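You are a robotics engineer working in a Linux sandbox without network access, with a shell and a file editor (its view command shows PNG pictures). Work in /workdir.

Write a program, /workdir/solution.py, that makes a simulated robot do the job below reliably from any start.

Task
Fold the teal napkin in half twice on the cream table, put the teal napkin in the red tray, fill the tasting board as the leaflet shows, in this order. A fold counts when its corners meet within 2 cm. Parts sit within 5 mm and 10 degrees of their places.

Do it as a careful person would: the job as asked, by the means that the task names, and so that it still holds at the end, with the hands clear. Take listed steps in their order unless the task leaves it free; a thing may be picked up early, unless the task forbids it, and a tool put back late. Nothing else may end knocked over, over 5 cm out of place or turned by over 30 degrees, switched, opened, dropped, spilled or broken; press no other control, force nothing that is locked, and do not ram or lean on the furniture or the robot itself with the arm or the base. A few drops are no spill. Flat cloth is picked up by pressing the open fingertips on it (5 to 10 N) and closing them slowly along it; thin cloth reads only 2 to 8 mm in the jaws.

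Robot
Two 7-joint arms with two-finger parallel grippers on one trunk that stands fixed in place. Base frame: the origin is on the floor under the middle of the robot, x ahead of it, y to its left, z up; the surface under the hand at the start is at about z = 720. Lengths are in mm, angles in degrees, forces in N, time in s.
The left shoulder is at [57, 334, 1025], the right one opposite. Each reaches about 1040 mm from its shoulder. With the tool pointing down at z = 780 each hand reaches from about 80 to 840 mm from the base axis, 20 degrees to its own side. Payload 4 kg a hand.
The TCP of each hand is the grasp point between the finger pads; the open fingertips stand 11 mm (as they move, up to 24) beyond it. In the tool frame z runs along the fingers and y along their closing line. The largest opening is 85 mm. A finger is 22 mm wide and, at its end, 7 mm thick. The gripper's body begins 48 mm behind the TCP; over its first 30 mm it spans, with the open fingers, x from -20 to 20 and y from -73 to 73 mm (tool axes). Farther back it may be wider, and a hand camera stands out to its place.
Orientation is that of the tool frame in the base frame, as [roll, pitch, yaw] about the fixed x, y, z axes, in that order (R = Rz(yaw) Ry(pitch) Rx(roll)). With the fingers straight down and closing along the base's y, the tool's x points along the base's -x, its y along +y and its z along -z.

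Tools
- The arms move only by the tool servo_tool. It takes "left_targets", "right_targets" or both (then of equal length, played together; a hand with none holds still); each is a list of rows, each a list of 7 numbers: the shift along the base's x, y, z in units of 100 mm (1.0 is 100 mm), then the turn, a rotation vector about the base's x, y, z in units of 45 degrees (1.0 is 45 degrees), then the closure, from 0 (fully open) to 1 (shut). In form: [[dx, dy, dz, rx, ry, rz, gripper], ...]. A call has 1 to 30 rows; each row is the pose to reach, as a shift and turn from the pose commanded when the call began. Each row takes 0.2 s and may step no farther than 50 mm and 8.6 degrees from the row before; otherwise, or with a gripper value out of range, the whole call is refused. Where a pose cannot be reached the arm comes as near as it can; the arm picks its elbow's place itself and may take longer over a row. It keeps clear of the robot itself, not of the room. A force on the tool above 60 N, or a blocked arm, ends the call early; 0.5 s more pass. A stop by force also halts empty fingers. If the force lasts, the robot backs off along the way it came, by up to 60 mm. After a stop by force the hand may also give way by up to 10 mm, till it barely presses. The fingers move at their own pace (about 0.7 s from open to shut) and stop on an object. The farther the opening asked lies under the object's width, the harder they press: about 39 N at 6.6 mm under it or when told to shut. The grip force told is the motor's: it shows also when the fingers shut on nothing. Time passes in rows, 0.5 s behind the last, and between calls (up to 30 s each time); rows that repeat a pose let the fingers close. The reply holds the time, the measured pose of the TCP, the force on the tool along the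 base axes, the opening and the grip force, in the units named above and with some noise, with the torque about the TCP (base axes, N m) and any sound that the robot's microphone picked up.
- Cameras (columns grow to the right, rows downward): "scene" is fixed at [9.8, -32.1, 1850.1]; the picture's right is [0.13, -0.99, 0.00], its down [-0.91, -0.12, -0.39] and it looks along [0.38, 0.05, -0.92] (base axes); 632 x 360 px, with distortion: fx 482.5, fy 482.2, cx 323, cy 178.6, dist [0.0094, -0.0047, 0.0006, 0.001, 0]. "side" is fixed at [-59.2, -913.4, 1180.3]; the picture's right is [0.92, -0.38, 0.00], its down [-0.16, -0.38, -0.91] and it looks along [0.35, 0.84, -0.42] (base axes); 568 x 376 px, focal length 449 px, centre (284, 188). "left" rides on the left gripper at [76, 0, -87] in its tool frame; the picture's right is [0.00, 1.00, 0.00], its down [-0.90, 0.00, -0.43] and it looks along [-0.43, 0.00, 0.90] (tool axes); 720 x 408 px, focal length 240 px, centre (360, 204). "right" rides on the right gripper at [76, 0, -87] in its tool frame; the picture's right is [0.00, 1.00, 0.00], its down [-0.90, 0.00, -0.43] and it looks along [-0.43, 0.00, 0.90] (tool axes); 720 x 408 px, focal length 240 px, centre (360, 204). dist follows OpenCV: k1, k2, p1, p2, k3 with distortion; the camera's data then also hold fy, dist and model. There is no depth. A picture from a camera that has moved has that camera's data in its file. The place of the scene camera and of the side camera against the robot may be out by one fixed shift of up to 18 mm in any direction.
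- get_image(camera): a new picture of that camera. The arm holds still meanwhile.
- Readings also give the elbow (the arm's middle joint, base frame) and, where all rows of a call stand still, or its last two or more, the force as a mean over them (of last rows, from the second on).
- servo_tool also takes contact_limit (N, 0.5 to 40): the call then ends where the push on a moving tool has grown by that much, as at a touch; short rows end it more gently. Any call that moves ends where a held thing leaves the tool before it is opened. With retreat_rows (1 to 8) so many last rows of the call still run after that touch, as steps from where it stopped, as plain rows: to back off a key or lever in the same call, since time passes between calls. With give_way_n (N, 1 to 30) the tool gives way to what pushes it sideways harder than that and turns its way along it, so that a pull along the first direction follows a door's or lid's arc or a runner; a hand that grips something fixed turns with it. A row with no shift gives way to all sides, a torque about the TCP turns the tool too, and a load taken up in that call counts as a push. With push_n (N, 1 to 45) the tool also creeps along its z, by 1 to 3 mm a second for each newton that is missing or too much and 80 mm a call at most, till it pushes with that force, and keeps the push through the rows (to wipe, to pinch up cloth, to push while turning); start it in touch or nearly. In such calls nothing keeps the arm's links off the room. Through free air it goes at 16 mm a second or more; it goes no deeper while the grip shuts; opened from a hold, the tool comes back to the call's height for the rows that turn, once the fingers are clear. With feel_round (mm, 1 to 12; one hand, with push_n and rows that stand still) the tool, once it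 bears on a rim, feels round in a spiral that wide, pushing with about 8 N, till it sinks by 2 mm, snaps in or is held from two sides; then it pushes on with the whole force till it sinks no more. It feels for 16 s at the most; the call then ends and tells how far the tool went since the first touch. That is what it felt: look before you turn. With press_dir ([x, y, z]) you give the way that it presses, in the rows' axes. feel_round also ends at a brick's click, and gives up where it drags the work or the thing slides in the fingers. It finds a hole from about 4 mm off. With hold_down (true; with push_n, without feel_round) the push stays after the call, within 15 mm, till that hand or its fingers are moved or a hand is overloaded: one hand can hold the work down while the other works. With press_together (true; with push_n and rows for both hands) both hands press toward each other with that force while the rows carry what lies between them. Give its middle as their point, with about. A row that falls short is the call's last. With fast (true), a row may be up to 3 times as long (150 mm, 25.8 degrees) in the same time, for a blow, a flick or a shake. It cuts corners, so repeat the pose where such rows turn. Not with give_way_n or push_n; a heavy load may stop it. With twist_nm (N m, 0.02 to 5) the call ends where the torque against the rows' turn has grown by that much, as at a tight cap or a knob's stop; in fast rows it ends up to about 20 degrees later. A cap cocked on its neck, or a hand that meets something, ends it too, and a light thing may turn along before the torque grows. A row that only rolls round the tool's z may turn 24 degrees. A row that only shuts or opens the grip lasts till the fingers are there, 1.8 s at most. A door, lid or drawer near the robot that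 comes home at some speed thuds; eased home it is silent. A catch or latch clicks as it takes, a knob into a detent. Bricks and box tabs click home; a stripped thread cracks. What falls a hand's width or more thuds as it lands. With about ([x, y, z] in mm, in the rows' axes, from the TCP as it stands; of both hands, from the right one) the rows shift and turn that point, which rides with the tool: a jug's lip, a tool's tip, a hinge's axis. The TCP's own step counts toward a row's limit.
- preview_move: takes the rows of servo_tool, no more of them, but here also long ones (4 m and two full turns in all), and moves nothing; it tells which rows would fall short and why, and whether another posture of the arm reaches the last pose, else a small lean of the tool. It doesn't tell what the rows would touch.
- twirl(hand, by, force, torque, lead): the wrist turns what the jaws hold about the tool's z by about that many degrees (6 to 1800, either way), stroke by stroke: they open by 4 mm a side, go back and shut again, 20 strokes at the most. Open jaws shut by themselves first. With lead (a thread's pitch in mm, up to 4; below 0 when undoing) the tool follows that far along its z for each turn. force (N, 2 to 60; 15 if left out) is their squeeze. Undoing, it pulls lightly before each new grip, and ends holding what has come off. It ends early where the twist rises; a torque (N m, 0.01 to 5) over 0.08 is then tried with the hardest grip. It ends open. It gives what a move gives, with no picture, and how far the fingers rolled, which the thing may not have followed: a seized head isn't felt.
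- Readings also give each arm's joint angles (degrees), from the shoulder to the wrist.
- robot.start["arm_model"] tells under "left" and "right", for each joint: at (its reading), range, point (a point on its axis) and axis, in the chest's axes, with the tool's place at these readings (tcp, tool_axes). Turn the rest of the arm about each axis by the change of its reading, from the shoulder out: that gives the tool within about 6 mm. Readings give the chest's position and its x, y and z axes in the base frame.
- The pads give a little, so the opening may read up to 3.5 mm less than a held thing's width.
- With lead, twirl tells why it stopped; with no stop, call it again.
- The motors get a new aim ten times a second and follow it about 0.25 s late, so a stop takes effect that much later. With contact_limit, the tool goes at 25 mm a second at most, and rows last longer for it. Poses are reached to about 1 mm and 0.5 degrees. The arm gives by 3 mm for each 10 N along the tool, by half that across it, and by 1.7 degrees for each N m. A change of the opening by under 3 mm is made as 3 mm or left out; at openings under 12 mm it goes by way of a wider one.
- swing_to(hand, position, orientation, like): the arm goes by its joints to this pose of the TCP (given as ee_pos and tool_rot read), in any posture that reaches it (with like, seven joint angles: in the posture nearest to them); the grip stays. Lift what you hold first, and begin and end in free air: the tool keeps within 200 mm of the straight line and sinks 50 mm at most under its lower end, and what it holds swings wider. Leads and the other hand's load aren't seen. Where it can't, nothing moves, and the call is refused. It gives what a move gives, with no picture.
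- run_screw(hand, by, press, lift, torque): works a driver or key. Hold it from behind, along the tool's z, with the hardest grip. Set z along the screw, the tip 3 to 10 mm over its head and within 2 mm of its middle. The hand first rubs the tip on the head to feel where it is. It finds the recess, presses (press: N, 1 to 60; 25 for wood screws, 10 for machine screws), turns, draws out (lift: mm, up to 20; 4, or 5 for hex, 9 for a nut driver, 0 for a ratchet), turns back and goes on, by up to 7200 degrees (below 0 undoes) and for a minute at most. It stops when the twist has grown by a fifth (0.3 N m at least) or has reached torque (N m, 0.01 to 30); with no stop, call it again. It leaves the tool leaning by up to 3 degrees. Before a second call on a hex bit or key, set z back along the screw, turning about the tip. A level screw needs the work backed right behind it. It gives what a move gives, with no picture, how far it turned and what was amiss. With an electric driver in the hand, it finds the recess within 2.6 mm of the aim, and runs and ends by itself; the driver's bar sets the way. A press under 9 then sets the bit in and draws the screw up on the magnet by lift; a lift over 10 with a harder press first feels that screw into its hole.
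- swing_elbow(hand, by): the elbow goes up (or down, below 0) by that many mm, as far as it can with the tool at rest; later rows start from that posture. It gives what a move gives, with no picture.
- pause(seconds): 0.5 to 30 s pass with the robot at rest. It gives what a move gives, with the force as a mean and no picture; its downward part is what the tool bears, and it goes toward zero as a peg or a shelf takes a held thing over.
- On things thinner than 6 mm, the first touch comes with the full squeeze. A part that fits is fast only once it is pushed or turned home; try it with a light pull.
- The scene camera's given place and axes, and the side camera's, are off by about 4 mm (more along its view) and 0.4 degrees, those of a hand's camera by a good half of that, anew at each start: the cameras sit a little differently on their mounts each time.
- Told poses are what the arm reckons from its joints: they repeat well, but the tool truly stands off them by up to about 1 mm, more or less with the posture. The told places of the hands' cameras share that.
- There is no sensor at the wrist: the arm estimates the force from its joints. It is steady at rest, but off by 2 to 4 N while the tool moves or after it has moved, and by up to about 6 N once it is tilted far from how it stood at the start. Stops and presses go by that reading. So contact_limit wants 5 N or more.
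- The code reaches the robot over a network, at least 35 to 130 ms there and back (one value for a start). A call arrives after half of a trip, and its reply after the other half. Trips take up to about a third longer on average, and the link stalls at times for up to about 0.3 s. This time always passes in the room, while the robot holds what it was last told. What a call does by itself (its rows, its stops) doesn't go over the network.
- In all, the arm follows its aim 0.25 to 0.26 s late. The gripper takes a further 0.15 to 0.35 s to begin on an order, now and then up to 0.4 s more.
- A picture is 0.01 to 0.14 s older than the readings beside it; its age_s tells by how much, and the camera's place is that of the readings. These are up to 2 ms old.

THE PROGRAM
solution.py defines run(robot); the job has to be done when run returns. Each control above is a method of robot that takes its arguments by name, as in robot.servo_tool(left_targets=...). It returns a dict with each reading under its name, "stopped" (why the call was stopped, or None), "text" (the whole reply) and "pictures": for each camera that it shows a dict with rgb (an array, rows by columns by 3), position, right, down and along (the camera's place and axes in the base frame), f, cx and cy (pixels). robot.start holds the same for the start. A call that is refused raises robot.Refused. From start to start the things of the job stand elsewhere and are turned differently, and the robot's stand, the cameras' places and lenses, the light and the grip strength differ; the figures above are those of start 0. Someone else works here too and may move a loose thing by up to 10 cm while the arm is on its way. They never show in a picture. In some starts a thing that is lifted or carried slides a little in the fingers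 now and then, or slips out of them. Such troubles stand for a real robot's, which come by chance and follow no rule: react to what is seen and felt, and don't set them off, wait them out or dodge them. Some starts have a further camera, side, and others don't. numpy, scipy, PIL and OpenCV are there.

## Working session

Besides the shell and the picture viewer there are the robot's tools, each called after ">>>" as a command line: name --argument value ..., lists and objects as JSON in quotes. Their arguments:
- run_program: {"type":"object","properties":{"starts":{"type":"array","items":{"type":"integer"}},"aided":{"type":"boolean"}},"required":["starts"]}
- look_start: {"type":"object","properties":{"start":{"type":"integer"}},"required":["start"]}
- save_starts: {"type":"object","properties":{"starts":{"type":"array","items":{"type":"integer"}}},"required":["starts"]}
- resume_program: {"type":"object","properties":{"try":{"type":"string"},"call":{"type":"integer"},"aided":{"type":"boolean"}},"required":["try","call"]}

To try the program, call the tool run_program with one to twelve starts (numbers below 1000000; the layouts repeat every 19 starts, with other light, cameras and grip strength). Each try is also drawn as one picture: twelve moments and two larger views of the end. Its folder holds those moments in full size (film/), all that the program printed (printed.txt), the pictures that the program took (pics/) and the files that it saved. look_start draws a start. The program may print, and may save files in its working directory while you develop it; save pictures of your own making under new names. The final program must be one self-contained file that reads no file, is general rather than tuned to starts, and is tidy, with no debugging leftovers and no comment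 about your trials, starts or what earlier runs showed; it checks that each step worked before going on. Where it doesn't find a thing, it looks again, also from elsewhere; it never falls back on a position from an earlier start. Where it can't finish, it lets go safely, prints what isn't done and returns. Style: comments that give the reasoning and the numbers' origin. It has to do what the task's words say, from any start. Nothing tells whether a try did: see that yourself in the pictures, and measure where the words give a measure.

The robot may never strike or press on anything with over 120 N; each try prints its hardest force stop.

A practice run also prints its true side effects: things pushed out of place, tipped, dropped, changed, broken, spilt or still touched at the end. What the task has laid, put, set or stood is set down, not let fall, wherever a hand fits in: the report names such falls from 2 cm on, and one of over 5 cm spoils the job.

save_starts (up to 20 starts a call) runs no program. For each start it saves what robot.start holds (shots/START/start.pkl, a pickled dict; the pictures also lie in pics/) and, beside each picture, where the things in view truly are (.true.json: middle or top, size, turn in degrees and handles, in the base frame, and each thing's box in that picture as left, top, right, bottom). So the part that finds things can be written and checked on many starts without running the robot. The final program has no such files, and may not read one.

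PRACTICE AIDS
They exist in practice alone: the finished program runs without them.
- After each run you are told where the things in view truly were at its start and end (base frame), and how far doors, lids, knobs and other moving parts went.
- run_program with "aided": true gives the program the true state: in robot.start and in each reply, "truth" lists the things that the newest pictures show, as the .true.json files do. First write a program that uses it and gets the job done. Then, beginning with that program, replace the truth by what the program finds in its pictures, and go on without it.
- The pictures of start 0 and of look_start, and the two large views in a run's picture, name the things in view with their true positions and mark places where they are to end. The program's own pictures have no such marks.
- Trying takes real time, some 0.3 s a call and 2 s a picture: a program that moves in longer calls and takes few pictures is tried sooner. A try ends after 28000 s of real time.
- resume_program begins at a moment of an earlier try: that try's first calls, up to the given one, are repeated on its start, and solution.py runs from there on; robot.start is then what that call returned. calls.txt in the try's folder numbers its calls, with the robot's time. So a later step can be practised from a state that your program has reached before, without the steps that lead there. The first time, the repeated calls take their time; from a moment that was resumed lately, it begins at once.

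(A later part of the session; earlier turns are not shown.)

```bash
cd /workdir; cat src/f_napkin.py
```

```text
class Napkin(Cloth):
    """Spreads the napkin, folds it twice and lays it in the tray."""

    def __init__(self, job, tray, centre):
        super().__init__(job, centre)
        self.tray = tray
        self.spine = None   # once it is folded twice: the direction from its middle to the last fold
        self.spot = None    # the square of free table on which it is to lie flat
        self.tail = None    # a corner that is known to be a true one
        self.stacked = False   # whether other corners lie under that one
        self.tried = []     # places in the heap that were no good to start from
        self.handled = 0    # how often it has been trailed

    def choose_spot(self):
        """Chooses the square nearest to the robot's middle that leaves room for the hands beside the board and rack.

        The tray and the tasters can be moved out of its way; it gives way to the tasters where that costs little.
        """
        x, rim = max(self.room.near_edge + SIDE / 2 + 20, 450.0), np.linspace(-1, 1, 15) * SIDE / 2

        def leftmost(without, room):
            for y in np.arange(-20.0, -400, -5):
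                hem = np.stack([x + rim, np.full(len(rim), y + SIDE / 2)], 1)
                if all(self.room.gap(hem - [0, inside], without).min() > room for inside in (0, 70, 140)):
                    break
            return y

        y, generous = leftmost(FLAVOURS + ("tray",), 55), leftmost(("tray",), 55)
        self.spot = Box((x, generous if generous > max(y - 70, -190) else y), 0, (SIDE, SIDE), 0)
        dbg.log('spot', self.spot.centre)  #D

    def work_area(self):
        """The spot and the strip between it and the table's near edge."""
        strip = self.spot.centre[0] - SIDE / 2 - self.room.near_edge
        return Box(self.spot.centre - [strip / 2, 0], 0, (SIDE + strip, SIDE), 0)

    # ---- spreading

    def look_left(self, over, height=340.0):
        return Outline(self.job.view("left", over, height, 180), self.room)

    def fan_out(self):
        """Trails the napkin from the right hand, so that the corner farthest from it lies free at the tail."""
        spot, length = self.spot, np.sqrt(2) * SIDE - 15 - self.grip["right"][0]
        tail = np.array([445.0, spot.centre[1] + 75])   # no farther out, or the left hand could not reach it
        end = self.held_at("right", at(tail - [0, length + 10], TABLE + 55), 90)
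        self.trail({"right": end}, -spot.axes[1], self.over_table(length, length, 55))
        outline = self.look_left(tail - [0, 80])
        dbg.cloth('fan', outline, self.tips("right"))  #D
        return outline

    def take_hem(self, tail):
        """Pinches a hem of the tail's corner; gives the span of cloth between the hands, and that hem's skew to it."""
        # The far hem is the better one: the larger flap then comes to lie on top.
        k = max((0, 1), key=lambda k: min(tail.lengths[k], 100) + 15 * np.sign(tail.legs[k][0] - tail.legs[1 - k][0]))
        inward = perp(tail.legs[k]) * np.sign(perp(tail.legs[k]) @ tail.inward)
        along = np.clip(tail.lengths[k] - 25, 50, 110)
        pose = self.pinch_pose("left", tail.p + along * tail.legs[k] + HEM_DEPTH * inward, bearing(inward))
        self.job.travel("left", pose.shifted(60 * UP))
        self.pinch_at("left", pose, bearing(inward))
        # What the fingers cover and gather does not count.
        inset = self.grip["right"][0] / np.sqrt(2)
        span = np.hypot(SIDE - along - PINCH_OPENING / 2 - inset, SIDE - HEM_DEPTH - 11 - inset) - 8
        dbg.log('  hem', k, np.round(tail.lengths), 'span', round(span))  #D
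        return span, 30 * np.sign(perp(self.tips("right")[:2] - pose.p[:2]) @ inward)

    def tent(self, tail):
        """Trails the napkin from the right hand's corner and from the tail; it falls into two flaps, each with a corner.

        Held by a hem of the tail, the flaps are unequal, and the larger one's corner stands out as a single layer.
        But a sharp tail is folded along its diagonal, with its two hems on each other, and is held by its tip.
        """
        if 65 < tail.angle < 115 and max(tail.lengths) > 75:
            (span, skew), flap = self.take_hem(tail), 0.78 * SIDE
        else:
            self.take_corner("left", tail, HEAP_CORNER)
            span = min(norm(self.tips("left") - self.tips("right")) + 12, np.sqrt(2) * SIDE - self.grip["left"][0] - self.grip["right"][0])
            skew, flap = 0, 0.73 * SIDE
            dbg.log('  tip span', round(span))  #D
        left = np.array([self.room.near_edge + 330, self.spot.centre[1] + 115 + 25 * (not skew)])
        right = left - [0, span]
        self.trail({"left": self.held_at("left", at(left, self.floor(left) + 12), -90 + skew),
                    "right": self.held_at("right", at(right, self.floor(right) + 12), 90 + 7 * bool(skew))},
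                   heading(0), self.over_edge(flap, left[0], 18))
        self.let_go({"left": 15 * heading(0)})
        outline = self.look_left(left - [110, 0.4 * span])
        dbg.cloth('tent', outline, self.tips("right"))  #D
        return outline

    def open_out(self, corner):
        """Starts from one corner, lays a neighbour of it open, and trails the napkin flat by two corners."""
        single, self.stacked = self.stacked, False
        self.take_corner("right", corner, HEAP_CORNER, single=single)
        outline, held = self.fan_out(), self.tips("right")
        tail = max(outline.corners, key=lambda c: norm(c.p - held[:2]), default=None)
        if tail is None:
            raise Setback("the napkin did not trail out")
        self.tail = tail   # whatever the hand holds, what hung lowest is a corner
        if norm(at(tail.p, TABLE) - held) < 1.1 * SIDE:
            raise Setback("the first grip was not on a corner")
        outline, held = self.tent(tail), self.tips("right")
        tail = self.tail = max(outline.corners, key=lambda c: norm(c.p - held[:2]), default=tail)
        found = [c for c in outline.corners if 0.68 * SIDE < norm(at(c.p, TABLE) - held) < 1.05 * SIDE
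                 and abs(c.angle - 88) < 24 and c.misses(held) < 28 and min(c.lengths) > 20]
        if not found:
            raise Setback("no second corner shows")
        corner = min(found, key=lambda c: abs(c.angle - 90) + c.misses(held) - 0.3 * min(*c.lengths, 50))
        sign = np.sign(perp(corner.p - held[:2]) @ corner.inward)
        # A tail that lies clean belongs to a large flap underneath, whose face is not the one that the hand holds.
        if self.hem_faults(tail, corner) < 25 and min(tail.lengths) > 45:
            self.let_go({"right": 20 * heading(-90)})
            self.lay_flat(tail, corner, sign)
        else:
            away = self.arms.pose("right").but(lean=30 * heading(90))   # takes that forearm out of the left hand's way
            self.carry({"right": self.job.in_reach("right", away.but(p=held - TIP * away.axes[:, 2]))})
            self.take_corner("left", corner, FREE_CORNER, 90 - bearing(corner.p - held[:2]), single=True)
            self.lay_flat(None, None, sign)

    def lay_flat(self, left, right, sign):
        """Takes the two ends of a hem and trails the napkin onto the spot: away from the robot if sign is 1."""
        ends = {}
        if left:
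            turn = wrap(90 - bearing(left.p - right.p))
            self.job.travel("left", self.job.camera_over("left", left.p + [0, 60], 300, 180))
            self.take_corner("right", right, turn=turn)
            self.take_corner("left", left, turn=turn)
        self.tail = None
        dbg.log('  flat', bool(left), sign)  #D
        for hand, side in zip(HANDS, (1, -1)):
            # Each ridge shortens the hem between the hands by about a sixth of the opening that gathered it.
            (depth, opening), outward = self.grip[hand], np.array([sign, side])
            end = self.spot.place(outward * (SIDE / 2 - depth / np.sqrt(2) - np.array([0, opening / 6])))
            ends[hand] = self.held_at(hand, at(end, TABLE + 10), bearing(-outward))
        length = SIDE - 22
        course = self.over_edge(length, end[0], 10) if sign > 0 else self.over_table(length, length, 10)
        self.trail(ends, sign * self.spot.axes[0], course)
        dbg.truth('trailed', 'scene')  #D
        for hand, pose in ends.items():
            self.iron(hand, pose.shifted(-8 * UP))

    @staticmethod
    def hem_faults(a, b):
        """How far, in degrees and millimetres, two corners are from being the ends of one open hem."""
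        length = norm(a.p - b.p)
        return abs(a.angle - 90) + abs(b.angle - 90) + a.misses(b.p) + b.misses(a.p) + a.blunt + b.blunt + max(abs(length - SIDE + 5) - 10, 0)

    def neighbours(self, outline):
        """The two corners that are most surely the ends of one hem, as `lay_flat` takes them; or None."""
        pairs = []
        for a in outline.corners:
            for b in outline.corners:
                way = a.p - b.p
                if way[1] > -60 and self.hem_faults(a, b) < 60:
                    short = sum(max(60 - length, 0) for length in a.lengths + b.lengths)
                    sign = np.sign(perp(way) @ (outline.centre - a.p))
                    cost = self.hem_faults(a, b) + 0.3 * short + 0.2 * abs(wrap(bearing(way) - 90)) - 15 * sign
                    pairs.append((cost, a, b, sign))
        return min(pairs, key=lambda pair: pair[0])[1:] if pairs and outline.area > 0.55 * SIDE ** 2 else None

    def first_corner(self, outline):
        """A true corner is sharp, has straight legs and stands far out of the heap."""
        usual = 75 if outline.area < 0.3 * SIDE ** 2 else 88   # in a heap the corners are arched and look sharper

        def merit(c):
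            again = any(norm(c.p - place) < 25 for place in self.tried)
            return min(*c.lengths, 40) + norm(c.p - outline.centre) - abs(c.angle - usual) - 2 * c.blunt + 0.4 * c.p[1] - 200 * again

        corner = max(outline.corners, key=merit, default=None)
        if corner is None:
            corner = Corner(outline.points[np.argmax(outline.points[:, 1])], (heading(-45), heading(-135)), (0, 0))
        self.tried.append(corner.p)
        return corner

    def spread(self):
        """Works until the napkin lies flat; gives its corners."""
        smoothed, deadline = 0, self.arms.reply["clock"] + 1200   # time for about ten fresh starts
        while self.arms.reply["clock"] < deadline:
            outline = self.look()
            corners = outline.square()
            dbg.limit()  #D
            try:
                if self.tray.keep_clear(self.work_area(), outline):
                    continue
                if corners and smoothed < 3 and self.smooth(corners, smoothed):
                    smoothed += 1
                    continue
                # The more it has been handled, the more creases there are that nothing will take out.
                flaw = 6 + self.handled
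                if corners and all(a.blunt < flaw and norm(a.p - b.p) > SIDE - 13 - flaw for a, b in zip(corners, corners[1:] + corners[:1])):
                    return corners
                pair, smoothed, self.handled = self.neighbours(outline), 0, self.handled + 1
                tail, self.tail = self.tail and outline.corner_like(self.tail, 50), None
                if pair:
                    self.lay_flat(*pair)
                else:
                    self.open_out(tail or self.first_corner(outline))
            except Setback as why:
                dbg.log('SETBACK', why)  #D
                self.put_down(self.spot.place((0, 0) if self.holds("left") else (140, -130)))   # the tail is to stay uncovered
        raise GiveUp("the napkin would not lie flat")

    def smooth(self, corners, again):
        """Flattens creased and curled corners and stretches the shorter diagonal; tells whether there was need.

        Wrinkles along one diagonal shorten the other, and no folds can bring the corners of a rhombus together.
        """
        faulty = [(hand, c) for hand, c in zip(("right", "right", "left", "left"), corners) if c.angle < 80 or c.blunt > 4.5 + again]
        for hand, corner in faulty:
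            dbg.log('  smooth', hand, round(corner.angle), round(corner.blunt, 1))  #D
            if corner.blunt > 7.5 and again != 1:
                self.iron_corner(hand, corner, False)
            elif corner.blunt > 4.5:
                self.uncurl(hand, corner)
            else:
                self.iron_corner(hand, corner, True)
        shorter, longer = sorted([[("right", corners[0].p), ("left", corners[2].p)], [("left", corners[3].p), ("right", corners[1].p)]],
                                 key=lambda pair: norm(pair[0][1] - pair[1][1]))
        (holder, near), (puller, far) = shorter
        way, short = unit(far - near), max(norm(longer[0][1] - longer[1][1]), np.sqrt(2) * SIDE - 8) - norm(far - near)
        rhombus = short > 9 + 4 * again
        if rhombus:
            for hand, place in ((holder, near + 45 * way), (puller, far - 45 * way)):
                pose = self.pinch_pose(hand, place, bearing(way), 30.0)
                self.job.travel(hand, pose.shifted(30 * UP))
                now = self.touch(hand, pose)
                if hand == holder:
                    self.press({hand: [now] * 2}, hold_down=True)
            pull = at((short + 12) * way, 0)
            self.press({puller: [now.shifted(pull * part) for part in (0, 0.25, 0.5, 0.75, 1, 1, 1)]})
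            dbg.truth('pulled', 'scene')  #D
            self.press({puller: [now.shifted(pull * part) for part in (0.8, 0.6, 0.5)]})
            self.arms.move({hand: self.arms.pose(hand).shifted(40 * UP) for hand in HANDS}, step=20)
        return rhombus or bool(faulty)

    # ---- folding

    def fold(self, stretch, end):
        """Lifts the fold's line so that both halves hang alike, and draws them over the table's near edge up to x = end.

        Stretched between the hands, the halves cannot hang askew; drawn over the edge, neither lags behind the other.
        """
        arms, edge = self.arms, self.room.near_edge
        dbg.truth('pinched', 'right')  #D
        taken, left, right = {hand: arms.pose(hand) for hand in HANDS}, self.tips("left"), self.tips("right")
        middle, half, turn = (left + right) / 2, (norm((left - right)[:2]) + stretch) / 2, 90 - bearing(left - right)
        length = (SIDE - FOLD_OPENING) / 2 + 4

        def station(x, height, pitch=30, part=1.0):
            """Both hands' poses. Their fingers point back, as far as reach allows, the way that the cloth will trail."""
            for pitch in sorted(range(0, 46, 3), key=lambda other: abs(other - pitch)):
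                poses = {}
                for hand, side in zip(HANDS, (1, -1)):
                    pose = taken[hand].turned(turn * part)
                    pose.lean = pose.lean * [1 - part, 1] - pitch * heading(0)
                    tips = at([x, middle[1]] + side * half * heading(90 - turn * (1 - part)), TABLE + 2 + height)
                    poses[hand] = pose.but(p=tips - TIP * pose.axes[:, 2])
                if all(arms.reaches(hand, pose) for hand, pose in poses.items()):
                    break
            return poses

        def through(stations, **options):
            self.carry({hand: [poses[hand] for poses in stations] for hand in HANDS}, **options)

        # The hems go down in the gap between the table and the robot's stand, which may be only 50 mm wide, and they
        # splay by 20 mm each way. So they pass the stand's top on the table's side, and the table's on the stand's side.
        dip = max(edge - 45, (edge + STAND[0]) / 2 + 12)
        through([station(middle[0], 35, 0, 0), station(middle[0], 65, 0, 0)], step=20)
        dbg.log('  lifted', dbg.ws())  #D
        through([station(middle[0], length + 45, 0, 0), station(edge + 70, length + 45), station(dip + 15, length + 45)], step=20, rest=3)
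        dbg.truth('hang', 'right'); dbg.log('  ', dbg.ws())  #D
        through([station(dip + x, length + z) for x, z in ((15, 8), (-25, 6), (-25, -12), (0, -20))], step=10)
        through([station(dip, 20)], step=16, rest=2)
        dbg.truth('dipped', 'right')  #D
        through([station(edge + 30, 20), station(edge + 110, 18), station(edge + 190, 14), station(end, 14)], step=14)
        dbg.truth('dragged', 'right')  #D
        self.lay_over(dict.fromkeys(HANDS, heading(0)))
        arms.move({hand: arms.pose(hand).shifted([-28, 90 * side, 60]).but(lean=(0, 0)) for hand, side in zip(HANDS, (1, -1))}, step=25)
        self.centre = np.array([end - SIDE / 4, middle[1]])

    def pitched(self, hand, like, tips, way, pitch):
        """The pose `like` with its fingertips at `tips`, pointing back against `way` by `pitch` or as reach allows."""
        for pitch in sorted(range(-21, 46, 3), key=lambda other: abs(other - pitch)):
            pose = like.but(lean=(like.lean @ perp(way)) * perp(way) - pitch * way)
            pose.p = tips - TIP * pose.axes[:, 2]
            if self.arms.reaches(hand, pose):
                break
        return pose

    def lay_over(self, ways):
        """Lets go of a fold and rises slantwise along the way that it was drawn, so that its ridge falls forwards."""
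        # Jaws that stayed weak hold a wad, which swells and needs more room to come free.
        now = {hand: self.arms.pose(hand).but(opening=20.0 if self.arms.squeeze(hand) > 9 else 36.0) for hand in ways}
        self.arms.move(now, rest=2)
        self.arms.move({hand: [now[hand].shifted(at(15 * way, 40)), now[hand].shifted(at(18 * way, 80))] for hand, way in ways.items()}, step=16)

    def score(self, corners):
        """Marks the second fold's line in the near and far hems, so that both layers will rise there and nowhere else.

        The far hem will lie face down, so it needs a furrow: that is what two ridges side by side leave between them.
        """
        near, far = (corners[0].p + corners[3].p) / 2, (corners[1].p + corners[2].p) / 2
        way = unit(far - near)
        for place in [far - HEM_DEPTH * way + side * 20 * perp(way) for side in (1, -1)] + [near + HEM_DEPTH * way]:
            pose = self.pinch_pose("right", place, bearing(way))
            self.job.travel("right", pose.shifted(30 * UP))
            now = self.touch("right", pose)
            self.press({"right": [now.but(opening=pose.opening * part) for part in (1, 0.85, 0.7, 0.5, 0.3, 0.15, 0, 0)]})
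            dbg.log('  score', dbg.ws()); dbg.truth('scored', 'right')  #D
            now = self.arms.pose("right")
            self.press({"right": [now.but(opening=pose.opening * part) for part in (0.2, 0.4, 0.6, 0.8, 1, 1.2, 1.2)]})
            self.job.go({"right": self.arms.pose("right").shifted(30 * UP)}, step=15)
            dbg.truth('ironed', 'right')  #D

    def first_fold(self, corners):
        right, left = (corners[0].p + corners[1].p) / 2, (corners[2].p + corners[3].p) / 2
        across, grips = unit(left - right), {}
        for hand, hem, side in (("right", right, -1), ("left", left, 1)):
            grips[hand] = self.pinch_pose(hand, hem - side * HEM_DEPTH * across, bearing(across), FOLD_OPENING)
            self.job.travel(hand, grips[hand].shifted(50 * UP))
        self.pinch_layers(grips, 1)
        self.fold(8, self.spot.centre[0] + SIDE / 4)

    def oblong(self, height=400.0, yaw=-90.0):
        """The rectangle round the folded napkin, its first axis the longer."""
        outline = self.look(height, yaw, TABLE + 4)
        box = outline.rectangle()
        if box.size[0] < box.size[1]:
            box = Box(box.centre, box.yaw + 90, box.size[::-1], 0)
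        return box, outline

    def dab(self, places, yaw, opening):
        """Presses the cloth flat at some places, with the fingertips coming down to 1 mm above the table."""
        yaw = self.arms.allowed_yaw("right", np.mean(places, axis=0), yaw, 180)
        poses = [self.job.leaning("right", at(place, TABLE + 1), tip_reach(opening), yaw, opening, level=True) for place in places]
        self.job.travel("right", poses[0].shifted(35 * UP))
        for pose in poses:
            self.job.go({"right": [pose.shifted(35 * UP), pose.shifted(8 * UP), pose, pose, pose, pose.shifted(35 * UP)]})

    def slide(self, box, centre, turn):
        """Presses the wide-open fingertips on the folded napkin, which then slides and turns with them as a whole."""
        yaw = self.arms.allowed_yaw("right", box.centre, box.yaw + 90, 180, -140 - turn / 2)
        pose = Pose(at(box.centre, TABLE + tip_reach(FULL_OPEN) + 3), yaw)
        self.job.travel("right", pose.shifted(16 * UP))
        now = self.touch("right", pose)
        self.arms.move({"right": now.but(p=at(centre, now.p[2]), yaw=now.yaw + turn)}, step=20, push_n=5, press_dir=[0, 0, -1])
        self.job.go({"right": self.arms.pose("right").shifted(60 * UP)})
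        self.centre = centre

    def turn_lengthwise(self):
        box, outline = self.oblong(yaw=-180)
        out = box.axes[1] * np.sign(box.axes[1][0])
        self.check_fold("first", box, outline, (SIDE + 14, SIDE / 2 + 12))
        # Once the fold's loop is creased it can no longer roll; tips that have been pinched before may still be curled.
        self.dab([box.centre + (box.size[1] / 2 - 9) * out + along * SIDE * perp(out) for along in (-1 / 3, 0, 1 / 3)], box.yaw + 90, 45.0)
        tips = [outline.corner_near(box.centre - SIDE / 4 * out + side * SIDE / 2 * perp(out), 35) for side in (1, -1)]
        if any(tips):
            self.dab([tip.p + 7 * tip.inward for tip in tips if tip], box.yaw + 90, 0.0)
        dbg.truth('creased', 'scene')  #D
        # The hands can only work side by side, so the long way must lie along x; the first fold's loop goes to the left.
        self.slide(box, self.spot.centre, wrap(-box.yaw, 180) % 180)

    def second_fold(self):
        box, outline = self.oblong()
        box.yaw = wrap(box.yaw, 180)
        near, far = (getattr(outline.corner_near(p, 35), "p", p) for p in box.corners()[:2])
        way = unit(far - near)
        across, middle = perp(way), (near + far) / 2 + SIDE / 4 * perp(way)

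        def grip(side, depth, lean):
            """The hands work close together, so their cameras face outwards and they lean away from each other."""
            place = outline.edge_towards(middle, side * across) - side * depth * across
            pose = Pose(at(place, TABLE + 11 * np.sin(np.radians(lean))), bearing(way) + side * 270, -lean * side * across, FOLD_OPENING)
            return pose.but(p=pose.p - tip_reach(FOLD_OPENING) * pose.axes[:, 2])

        left, right = grip(1, 21, 21), grip(-1, 19, 6)
        for hand, pose, side in (("right", right, -1), ("left", left, 1)):
            self.job.travel(hand, pose.shifted(at(100 * side * across, 150)))
            self.job.go({hand: pose.shifted(40 * UP)})
        self.pinch_layers({"left": left, "right": right}, 2)
        dbg.truth('stage', 'left')  #D
        self.fold(5, max(self.room.near_edge + 191, 480))
        self.spine = heading(0)

    def check_fold(self, which, box, outline, limits):
        """Layers that are out of line stand out of the pile: corners 20 mm apart make it at least 10 mm too large."""
        dbg.log('  CHECK', which, box.size.round(1))  #D
        if np.any(box.size > limits):
            # The open corners trail at the near right; the uppermost of them undoes the folds when it is lifted.
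            self.tail, self.stacked = min(outline.corners, key=lambda c: c.p.sum(), default=None), True
            self.tried.clear()
            raise Setback(f"the corners of the {which} fold do not meet")

    def fold_twice(self):
        def action():
            corners = self.spread()
            dbg.log('FLAT', self.arms.reply['clock'], dbg.now())  #D
            self.score(corners)
            self.first_fold(self.spread())
            self.turn_lengthwise()
            self.second_fold()
            box, outline = self.folded()
            self.check_fold("second", box, outline, SIDE / 2 + 10.5)
            self.dab([box.place([box.size[0] / 2 - 9, y]) for y in (40, -40)], box.yaw, 45.0)

        try:
            self.job.retry(action, lambda: self.put_down(self.spot.centre), 4)
        finally:
            self.put_down(self.spot.centre)

    # ---- tray

    def folded(self, height=330.0):
        """The rectangle round the twice folded napkin, its first axis towards the last fold."""
        outline = self.look(height, z=TABLE + 6)
        box = outline.rectangle()
        turns = round(wrap(bearing(self.spine) - box.yaw) / 90)
        box = Box(box.centre, box.yaw + 90 * turns, box.size[::-1] if turns % 2 else box.size, 0)
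        self.spine = box.axes[0]
        return box, outline

    def into_tray(self):
        """Draws the napkin over the tray's corner by its own middle, where all layers are one. It never hangs."""
        tray = self.tray.look()
        box, outline = self.folded()
        aside, back, reach = 45, 318, 112

        def trouble(way):
            stage = tray.centre - back * way
            tight = max(self.room.table.distance(stage) + 110, 0) + max(125 - self.room.gap(stage, ["tray"]), 0)
            tight += norm(self.arms.overreach("right", Pose(at(stage, TABLE + 15), 0)))
            return norm(stage - box.centre) + 10 * tight + 0.3 * abs(wrap(bearing(way) - box.yaw - aside))

        way = min((heading(tray.yaw + aside + 90 * k) for k in range(4)), key=trouble)
        stage = tray.centre - back * way
        for _ in range(3):
            turn = wrap(bearing(way) - box.yaw - aside)
            if abs(turn) < 12 and abs((stage - box.centre) @ perp(way)) < 25 and -15 < (stage - box.centre) @ way < 80:
                break
            self.slide(box, stage, turn)
            self.spine = heading(bearing(way) - aside)
            box, outline = self.folded()
            dbg.truth('staged'); dbg.log('  turn', round(turn), 'left', round(wrap(bearing(way) - box.yaw - aside)), (stage - box.centre).round())  #D
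        out = heading(box.yaw + aside)
        tip = outline.edge_towards(box.centre, out)
        # One finger stands on the layers and the other on the table behind the corner, which it pushes up between the pads.
        ridge = 34.0
        place = tip + (7 - ridge) / 2 * out
        pose = self.pinch_pose("right", place, bearing(out) + 90, ridge + 7)
        pose.lean -= 2 * out
        self.job.travel("right", pose.shifted(60 * UP))
        if not self.pinch("right", pose, bearing(-out), 4, 5.0):
            raise Setback("the fingers shut on no cloth")
        dbg.truth('spine', 'right')  #D
        # The fingertips pass 20 mm over the rim, and go on as they sink to the tray's floor, to keep the cloth taut.
        end, taken = tray.centre + (reach - ridge) * way, self.arms.pose("right").turned(wrap(bearing(way) - bearing(out)))
        high, pitch = TABLE + 38, 30
        course = [(at(place + 8 * out, high), pitch / 3), (at(end - 110 * way, high), pitch), (at(end - 30 * way, high - 8), pitch), (at(end, TABLE + 16), pitch)]
        poses = [self.pitched("right", taken, point, way, pitch) for point, pitch in course]
        self.tray.touched = True
        self.carry({"right": poses[:2]}, step=14)
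        dbg.truth('half', 'right')  #D
        self.carry({"right": poses[2:]}, step=14)
        dbg.truth('drawn', 'right')  #D
        self.lay_over({"right": way})
        self.centre, self.spine = tray.centre, heading(bearing(way) - aside)
        for attempt in range(4):
            tray, (box, outline) = self.tray.look(), self.folded()
            off = tray.centre - box.centre
            if np.abs(tray.local(box.centre)).max() > 65:
                raise Setback("the napkin was left behind")
            if np.abs(tray.local(outline.points)).max() < 110 + 2 * attempt:   # the rim's outer edge is at 114
                return
            if attempt < 3:
                # The tray is light and goes part of the way with it.
                dbg.log('  nudge', tray.local(box.centre).round(), round(wrap(tray.yaw - box.yaw, 90)))  #D
                self.tray.touched = True
                self.slide(box, tray.centre + 0.5 * bool(attempt) * off, wrap(tray.yaw - box.yaw, 90))
        raise GiveUp("the napkin lies on the tray's rim")
```

```bash
cd /workdir; cat sf.py; python3 sf.py 063 064 068 069 074; cat exp/common.py; cat exp/e13.py; cat exp/e16.py; cat src/h_run.py
```

```text
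"""second fold table"""
import sys,re,ast,glob,numpy as np,itertools
np.set_printoptions(suppress=True,linewidth=250)
def states(f):
    out=[]
    for l in open(f):
        m=re.match(r'\s*([\d.]+) #(\d+) (\w+) (\[\[.*\]\]) d .* top ([\d.]+)',l)
        if m: out.append((m[3],np.array(ast.literal_eval(m[4]),float),float(m[5])-720,int(m[2])))
        elif re.match(r'\s+(pinched|again) l',l): out.append(('w',re.sub(r'\s+',' ',l.strip()).replace('pinched l ','P').replace('again l ','A').replace(' r ','|'),0,0))
    return out
def folds(run):
    for d in sorted(glob.glob(f'runs/{run}_start*')):
        S=states(d+'/log.txt'); tags=[s[0] for s in S]
        for i in [i for i,t in enumerate(tags) if t=='creased']:
            try:
                a=tags.index('look',i); p=tags.index('pinched',a); h=tags.index('hang',p); e=tags.index('look',h)
                p1=max(j for j in range(i) if tags[j]=='pinched'); l1=max(j for j in range(p1) if tags[j]=='look'); g1=tags.index('dragged',p1)
            except ValueError: continue
            o=S[l1][1]; top=np.argsort(o[:,0])[:2]; bot=np.argsort(o[:,0])[2:]
            A=S[a][1]; nt,ft=sorted(top,key=lambda k:A[k,0]); nb,fb=sorted(bot,key=lambda k:A[k,0])
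            yield d,dict(l1=o,p1=S[p1][1],g1=S[g1][1],cr=S[i][1],A=A,P=S[p][1],H=S[h][1],E=S[e][1],t=S[e][2],n=S[a][3],w=[s[1] for s in S[a:p] if s[0]=='w']),(nt,nb,fb,ft)
if __name__=='__main__':
  for run in sys.argv[1:]:
    for d,s,(nt,nb,fb,ft) in folds(run):
        A,P,E=s['A'],s['P'],s['E']; f=lambda v:'(%3d,%3d)'%tuple(v[:2]); n=np.linalg.norm
        g1=[n(s['l1'][a]-s['l1'][b])-n(s['p1'][a]-s['p1'][b]) for a,b in((nt,nb),(ft,fb))]
        D=max(n(E[a]-E[b]) for a,b in itertools.combinations(range(4),2))
        print(d[5:8],d[14:].ljust(4),'g1 %2d %2d'%tuple(g1),'top-bot near',f(A[nt]-A[nb]),'far',f(A[ft]-A[fb]),'gather nt %2d nb %2d fb %2d ft %2d'%((P-A)[nt,0],(P-A)[nb,0],(A-P)[fb,0],(A-P)[ft,0]),'end nt',f(E[nt]-E[fb]),'nb',f(E[nb]-E[fb]),'ft',f(E[ft]-E[fb]),'D %3d t%2d'%(D,s['t']),len(s['w']),s['w'][-1] if s['w'] else '')
063 88   g1 34 42 top-bot near (  1,  3) far ( -3,  5) gather nt 33 nb 29 fb 32 ft 31 end nt ( -8, 36) nb (-12, 22) ft (  2,  2) D  37 t34 6 P3.7/7|3.7/19
063 89   g1 36 30 top-bot near (  6,  3) far (  0,  0) gather nt 68 nb 53 fb 12 ft 12 end nt ( 48, -1) nb ( 28, -2) ft (  2, -2) D  48 t18 3 P2.4/41|3.2/43
063 90   g1 48 27 top-bot near ( -1,  3) far ( -1,  1) gather nt 47 nb 29 fb 33 ft 32 end nt ( 18,-11) nb ( -3, -3) ft ( -1, -1) D  22 t19 4 P2.7/35|2.7/30
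063 91   g1 33 37 top-bot near (  6,  2) far (  6,  4) gather nt 31 nb 21 fb 11 ft 18 end nt ( 13,-16) nb ( -3,-13) ft (116, -3) D 119 t23 4 P2.9/25|3.2/23
063 92   g1 34 36 top-bot near (  5,  4) far (  5,  0) gather nt 48 nb 37 fb 31 ft 32 end nt ( 10,-29) nb ( -7,-29) ft (  0, -4) D  30 t18 4 P2.8/21|3.1/26
063 93   g1 33 38 top-bot near ( -1,  3) far (  0,  3) gather nt 35 nb 33 fb 26 ft 31 end nt (  0,  1) nb ( -2, -1) ft (  6, -2) D   9 t10 3 P2.6/42|3.3/42
063 94   g1 35 37 top-bot near (  8,  1) far (  6,  1) gather nt 29 nb  5 fb 34 ft 47 end nt (  0,  8) nb (-34, 23) ft ( 10,-10) D  55 t26 3 P2.9/37|3.1/33
063 95   g1 37 29 top-bot near (  5,  4) far (  3,  0) gather nt 49 nb 35 fb 29 ft 33 end nt ( 17, -7) nb (  0, -3) ft (  4, -4) D  19 t16 4 P2.3/35|3.0/35
063 96   g1 41 29 top-bot near (  2, -1) far (  1,  4) gather nt 30 nb 30 fb 29 ft 31 end nt (  2, -2) nb (  0,  0) ft (  4,  1) D   5 t11 3 P2.5/43|3.2/43
063 97   g1 34 36 top-bot near (  8,  1) far (  5,  4) gather nt 41 nb 31 fb 36 ft 48 end nt ( 14, -7) nb ( -5, -4) ft ( 12, -5) D  19 t17 3 P3.1/23|5.6/2
063 99   g1 33 30 top-bot near (  3,  3) far ( -4, -1) gather nt 32 nb 30 fb 31 ft 29 end nt (  3,  0) nb ( -3, -2) ft (  2, -4) D   6 t10 6 P2.9/26|3.5/23
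064 3820 g1 30 53 top-bot near ( -1,  1) far (-13, -8) gather nt 52 nb  8 fb 31 ft 41 end nt ( 19,-35) nb (-34,  9) ft ( 25, -8) D  69 t19 6 P2.9/27|2.4/26
064 3827 g1 32 24 top-bot near ( -5, -2) far (  4,  1) gather nt 32 nb 32 fb 27 ft 31 end nt ( 10,-24) nb (  8,-17) ft (  7, -7) D  26 t16 7 P10.8/31|3.2/26
064 3832 g1 37 30 top-bot near (  0,  2) far ( -2, -2) gather nt 33 nb 30 fb 32 ft 32 end nt (  1, -1) nb ( -2, -3) ft (  5, -6) D   8 t11 3 P2.9/27|4.0/17
064 3833 g1 36 30 top-bot near (  3, -3) far (  4, -2) gather nt 45 nb 44 fb 46 ft 48 end nt ( -1, -2) nb ( -4, -1) ft ( -1, -5) D   7 t12 4 P2.8/38|3.2/38
064 3834 g1 43 37 top-bot near (  8, -1) far (  4,  2) gather nt 47 nb 32 fb 45 ft 48 end nt (  2,  5) nb (-23,-10) ft ( -1,  1) D  29 t33 6 P2.9/42|2.9/42
064 3836 g1 44 36 top-bot near (  1,  0) far (  1,  6) gather nt 37 nb 34 fb 27 ft 41 end nt (  5, -7) nb ( -1, -4) ft ( 15, -9) D  18 t26 4 P3.3/24|3.6/20
064 3841 g1 36 31 top-bot near (  2,  1) far ( -2,  3) gather nt 31 nb 29 fb 36 ft 44 end nt (  1, 10) nb ( -5,  9) ft ( 12, -8) D  24 t15 6 P2.4/7|3.1/24
064 3842 g1 35 35 top-bot near (  5,  2) far ( -7,  4) gather nt 46 nb 33 fb 46 ft 52 end nt ( -1, 13) nb (-34, 31) ft (  6,  5) D  47 t25 4 P3.0/31|2.7/31
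068 3850 g1 29 39 top-bot near (  6,  1) far (  3,  4) gather nt 35 nb 36 fb 29 ft 29 end nt (  1,  3) nb ( -8, -1) ft (  3,  5) D  13 t16 2 P2.3/33|2.9/30
068 3851 g1 33 35 top-bot near (  2, -3) far (  5,  0) gather nt 35 nb 33 fb 25 ft 29 end nt ( -9,  6) nb (-10,  6) ft ( -1,  3) D  12 t28 3 P3.5/15|2.7/45
068 3852 g1 36 33 top-bot near ( -1,  0) far (  0,  4) gather nt 33 nb 34 fb 30 ft 31 end nt ( -1,  1) nb ( -2,  3) ft (  2,  4) D   7 t10 5 P3.6/10|3.6/29
068 3853 g1 33 37 top-bot near (  6, -3) far (  5, -1) gather nt 30 nb 26 fb 28 ft 29 end nt ( -6,  0) nb (-23,  9) ft ( -3, -6) D  26 t18 3 A2.8/44|3.2/13
068 3854 g1 36 33 top-bot near ( -4, -3) far (-10, -3) gather nt 31 nb 30 fb  6 ft 22 end nt ( 30,-26) nb ( 31,-22) ft ( 34,-22) D  40 t27 5 A3.1/29|4.7/22
068 3855 g1 35 37 top-bot near (  4,  8) far ( -5,  0) gather nt 34 nb 30 fb 31 ft 29 end nt (  7,  4) nb (  1, -4) ft (  2,  2) D  18 t24 6 A3.2/31|3.5/10
068 3856 g1 36 28 top-bot near ( -1,  1) far ( -2,  1) gather nt 33 nb 32 fb 36 ft 36 end nt ( -5, 14) nb (-12, 15) ft (  1, -3) D  22 t18 3 P2.4/34|2.8/37
068 3857 g1 38 31 top-bot near (  2, -1) far (  2,  2) gather nt 35 nb 30 fb 30 ft 31 end nt ( -1, 16) nb (-21, 29) ft (  6, -2) D  41 t21 4 P2.3/42|2.7/38
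068 3858 g1 43 35 top-bot near ( -5,  8) far ( -7,  7) gather nt 32 nb 30 fb 25 ft 29 end nt ( 14,-18) nb ( 13,-19) ft ( 23,-15) D  27 t27 3 P2.7/22|2.7/26
068 3859 g1 29 38 top-bot near (  0,  4) far ( -1, -4) gather nt 39 nb 35 fb 29 ft 31 end nt (  0,  5) nb (-12, 19) ft (  7,  2) D  27 t29 2 P2.5/34|2.8/34
068 3861 g1 27 30 top-bot near (  0, -2) far (  2,  0) gather nt 33 nb 28 fb 24 ft 27 end nt (  0,  0) nb (-19, 16) ft (  7, -3) D  32 t31 8 A2.8/15|2.8/38
069 100  g1 47 32 top-bot near ( -5,  1) far ( -5,  1) gather nt 31 nb 22 fb 22 ft 24 end nt (  5, -1) nb (  2,  3) ft (  4,  2) D   7 t11 1 P2.9/27|3.5/27
069 102  g1 38 32 top-bot near ( -3, -1) far ( -6,  3) gather nt 22 nb 21 fb 15 ft 15 end nt (  1,  3) nb (  1,  5) ft (  3,  4) D   8 t11 3 A3.7/12|3.2/36
069 106  g1 38 36 top-bot near (  2,  5) far (  1, -1) gather nt 23 nb 15 fb 21 ft 23 end nt ( 42,-55) nb ( -4, 22) ft ( 44,-70) D 104 t30 5 P2.3/22|2.3/5
069 107  g1 37 30 top-bot near (  1,  3) far ( -3,  3) gather nt 32 nb 32 fb 27 ft 27 end nt ( 15,-10) nb ( 13,-13) ft ( 17,-12) D  20 t17 1 P2.9/41|2.9/41
069 110  g1 37 34 top-bot near (  2,  4) far ( -1,  0) gather nt 17 nb 16 fb 16 ft 16 end nt (  0,  2) nb ( -3, -3) ft (  4, -5) D  10 t15 3 A3.1/17|3.1/35
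069 111  g1 38 33 top-bot near (  9,  5) far (  0,  1) gather nt 33 nb 29 fb 31 ft 31 end nt ( 13, -4) nb ( -7,  2) ft ( 11,-10) D  22 t25 3 A2.9/37|3.2/36
074 3862 g1 38 42 top-bot near (  5,  3) far (  1,  4) gather nt 25 nb 20 fb 16 ft 22 end nt ( 54,-79) nb (  0, 15) ft ( 40,-78) D 108 t28 11 A2.4/39|11.2/37
074 3863 g1 32 38 top-bot near (  6,  0) far (  3,  2) gather nt 23 nb 18 fb 11 ft 18 end nt ( 61,-106) nb ( -1, 10) ft ( 50,-106) D 131 t30 12 A12.9/22|12.5/22
074 3864 g1 36 33 top-bot near (  4,  4) far (  5,  1) gather nt 21 nb 20 fb 18 ft 24 end nt ( -1, -3) nb ( -5, -6) ft (  1, -6) D   9 t11 3 A2.9/27|4.0/28
074 3865 g1 50 35 top-bot near ( -3,  9) far (-10,  2) gather nt 22 nb 19 fb 17 ft 21 end nt (  3,-19) nb ( -1,-18) ft ( 17,-11) D  20 t18 12 A2.5/34|3.5/4
074 3866 g1 36 34 top-bot near (  5,  0) far (  0,  5) gather nt 29 nb 23 fb 22 ft 30 end nt ( 12, -9) nb ( -2, -3) ft (  5,  0) D  17 t19 3 A2.6/39|3.2/39
074 3867 g1 38 32 top-bot near (  4,  0) far (  2,  0) gather nt 17 nb 18 fb 16 ft 16 end nt (  0,  0) nb ( -4, -1) ft (  3, -6) D   9 t14 2 A3.1/24|4.0/24
074 3868 g1 34 32 top-bot near ( -2,  2) far ( -7, -3) gather nt 39 nb 25 fb 19 ft 25 end nt ( 36,-21) nb (  0,  5) ft ( 17, -3) D  44 t21 1 P2.3/36|2.9/37
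074 3870 g1 32 34 top-bot near (  3,  2) far ( -1,  0) gather nt 22 nb 22 fb 20 ft 34 end nt ( -1,  0) nb ( -5, -1) ft (  9,-11) D  17 t21 3 A2.7/25|2.7/25
074 3871 g1 49 47 top-bot near ( 11, -8) far (  7,  0) gather nt 23 nb 22 fb 10 ft 17 end nt ( 16,-22) nb (  1, -7) ft (  6, -6) D  27 t18 12 A2.2/40|3.3/9
074 3872 g1 32 33 top-bot near (  8,  0) far (  4,  1) gather nt 29 nb 20 fb 17 ft 22 end nt ( 17,-12) nb (  0, -4) ft (  5, -5) D  21 t18 3 A2.8/33|3.1/33
074 3873 g1 31 34 top-bot near (  8, -2) far (  4,  0) gather nt 30 nb 23 fb 18 ft 22 end nt ( 13,-13) nb ( -3, -6) ft (  2, -5) D  18 t20 3 A2.8/22|3.6/22

import time,os,glob
class Limit(Exception): pass
class Dbg:
    a=None; cap=1e9
    def log(s,*a):
        with open('log.txt','a') as f: print(*a,file=f)
    V={}
    def var(s,k,d): return s.V.get(k,d)
    cap2=1e9
    def limit(s,cap=None):
        if s.a.reply['clock']>(cap or s.cap): raise Limit()
    def ws(s): return ' '.join(f"{h[0]} {s.a.width(h)}/{s.a.squeeze(h):.0f}" for h in HANDS)
    def own(s):
        n=s.a.truth.get('teal napkin'); return n and np.array(n['own_corners'])
    def truth(s,tag,cam=None):
        if not s.a.aided: 
            s.log(s.a.reply['clock'],tag); return
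        if cam: s.a.picture(cam)
        o=s.own(); d=lambda i,j:round(norm(o[i]-o[j])); n=s.a.truth['teal napkin']
        s.log(s.a.reply['clock'],'#%d'%s.a.n,tag,o.astype(int).tolist(),'d',d(0,1),d(1,2),d(2,3),d(3,0),'x',d(0,2),d(1,3),'top',n['top_z'],'open',n['lies_open'])
    def cloth(s,tag,o,held=None):
        s.truth(tag)
        if o.area: s.log('    area %.2f'%(o.area/SIDE**2),o.whole,o.rectangle().size.round(1),[(c.p.round().tolist(),round(c.angle),np.round(c.lengths).tolist(),round(c.blunt))+(() if held is None else (round(norm(at(c.p,TABLE)-held)),)) for c in o.corners if c.angle<125])
    NAMES={'table':'cream table','board':'tasting board','rack':'garnish rack','leaflet':'tasting leaflet','tray':'red tray','number':'table number','spoon':'gelato spoon','wafer':'wafer roll'}
    def near(s,name,xy):
        name=s.NAMES.get(name,name if 'taster' in name else name+' taster')
        c=[t for t in getattr(s.a,'all',[]) if t['name']==name]
        return min(c,key=lambda t:norm(np.array(t.get('centre',t.get('top'))[:2])-xy[:2]),default=None)
    def found(s,name,box,rating):
        t=s.near(name,box.centre)
        s.log('  found',name,'%.2f'%rating,box.centre.round(),*(('err',(box.centre-t.get('centre',t.get('top'))[:2]).round(1),'' if name in FLAVOURS else round(wrap(box.yaw-t['yaw'],90),1)) if t else ()))
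    def aim(s,name,xy):
        s.cur=name; t=s.near(name,xy); s.log(s.a.reply['clock'],'#%d'%s.a.n,'AIM',name,(xy[:2]-t['centre'][:2]).round(1) if t else '')
    def part(s,tag,parts=None,mouth=None):
        a=s.a; out=[]; r=a.reply; snd=[l for l in r['text'].split('\n') if 'click' in l or 'thud' in l]
        if a.aided and tag in('LOST',): a.picture('scene')
        if parts: s.foot=parts.foot_place(); out=['foot',s.foot.round(1)]+(['to mouth',(s.foot-mouth).round(1)] if mouth is not None else [])
        t=s.near(s.cur,s.foot) if hasattr(s,'foot') else None
        if t: out+=['true',np.array(t['centre'][:2]+t['foot_top_z'][:1]).astype(int),'tilt',t['tilt'],'yaw',t['yaw']]
        s.log('  ',r['clock'],tag,*out,'w',a.width('left'),a.squeeze('left'),'F',a.force('left').round(),*snd)
dbg=Dbg(); log=dbg.log; np.set_printoptions(suppress=True)
class X(Arms):
    def __init__(s,robot):
        super().__init__(robot); s.truth={}; s.keep(robot.start); s.aided=bool(s.truth); dbg.a=s; s.n=0
    def keep(s,r):
        if r.get('truth'):
            s.all=r['truth']
            for t in r['truth']: s.truth[t['name']]=t
    def call(s,tool,**k):
        r=super().call(tool,**k); s.keep(r); s.n+=1
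        if r['stopped'] and 'contact_limit' not in k: log('STOP',tool,r['stopped'])
        odd=[l[:170]+str([np.round(r[h+'_elbow']).tolist() for h in HANDS]) for l in r['text'].split('\n') if 'short' in l or 'sound' in l or 'heard' in l]
        if odd: log('TEXT',r['clock'],odd)
        return r
    def picture(s,c):
        r=s.robot.get_image(camera=c); s.keep(r); s.n+=1
        if c not in HANDS: return None
        v=View(r['pictures'][c], s.width(c), s.lens[c], s.cream.get(c)); s.cream.setdefault(c,v.cream); return v
    def thing(s,name): return s.truth.get(name)
    def st(s,h,tag=''):
        p=s.pose(h); log(f"{tag} t={s.reply['clock']} {h} p={p.p} yaw={p.yaw:.1f} lean={p.lean.round(1)} F={s.force(h)} w={s.width(h)} q={np.round(s.reply[h+'_joint angles']).tolist()}")
def home(a):
    r=a.call('swing_to',hand='left',position=[340,330,1050],orientation=[180,0,-90],like=[0,20,-10,90,5,70,80]); a.unwrap_yaw('left')
def start_no(): return int(os.getcwd().split('start')[-1])
def _stray(s,st,h):
    if not hasattr(st,'middle'): s.log(s.a.reply['clock'],'STRAY none',h); return
    out=[]
    t=s.near(st.kind,st.middle) if s.a.aided else None
    if t: out=['err',(st.middle-t['centre']).round(1),'true tilt',t['tilt'],'yaw',t['yaw']]
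    s.log(s.a.reply['clock'],'#%d'%s.a.n,'STRAY',st.kind,h,'fit %.2f'%st.misfit,st.middle.round(),'tilt',round(np.degrees(np.arccos(st.axis[2]))),'head',round(bearing(st.axis)),'across',round(bearing(st.across)),*out)
Dbg.stray=_stray
def _tipped(s,name,rim,axis,r):
    t=s.near(name,rim) if s.a.aided else None; s.cur=name+' taster'
    s.log(s.a.reply['clock'],'#%d'%s.a.n,'TIPPED',name,'r %.2f'%r,rim.round(),'tilt',round(np.degrees(np.arccos(axis[2]))),'az',round(bearing(axis)),*(['err',(rim-5*axis-t['centre']).round(1),'true tilt',t['tilt']] if t else []))
Dbg.tipped=_tipped
run0=run; Arms=X
Dbg.now=lambda s:time.strftime('%M:%S')
def run(robot):
    k=start_no(); dbg.cap=400; dbg.cap2=900; dbg.V=dict(napkin=not 1900<=k<3800,board=k>=1900,op=(50.,64.)[k%2]); log('V',dbg.V)
    try: run0(robot)
    except Limit: log('LIMIT')
run0=run; Arms=X
Dbg.now=lambda s:time.strftime("%H:%M:%S")
def run(robot):
    dbg.cap=700; dbg.cap2=1300
    try: run0(robot)
    except Limit: log('LIMIT')


# --------------------------------------------------------------------- job

def run(robot):
    job = Job(Arms(robot), Room())
    scout = Scout(job)
    tray, parts, undone = Tray(job, scout), Parts(job, scout), []

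    def attempt(what, action):
        try:
            action()
            dbg.log('DONE', what, job.arms.reply['clock'], dbg.now())  #D
            return True
        except GiveUp as why:
            undone.append(f"{what}: {why}")
            dbg.log('GIVEUP', undone[-1])  #D
            return False

    def make_room():
        napkin.centre = scout.survey().centre
        napkin.choose_spot()
        tray.clear_away(napkin.work_area(), napkin.centre)

    def set_tasters_aside():
        try:
            parts.clear_away(napkin.spot)
        finally:
            parts.put_back()

    napkin = Napkin(job, tray, None)
    if attempt("the whole job", make_room):
        if dbg.var('napkin', 1):  #D
         attempt("clearing the table", set_tasters_aside)
         if attempt("folding the napkin", napkin.fold_twice):
            attempt("putting the napkin in the tray", lambda: job.retry(napkin.into_tray, lambda: job.lift("right")))
        attempt("putting the tray back", lambda: tray.put_back(napkin.centre))
        if dbg.var('board', 1):  #D
         attempt("filling the board", lambda: undone.extend(parts.fill()))
        for hand in HANDS:
            attempt(f"clearing the {hand} hand", lambda: job.park(hand))
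    dbg.truth('END', 'scene')  #D
    print("Not done: " + "; ".join(undone) if undone else "The job is done.")
```

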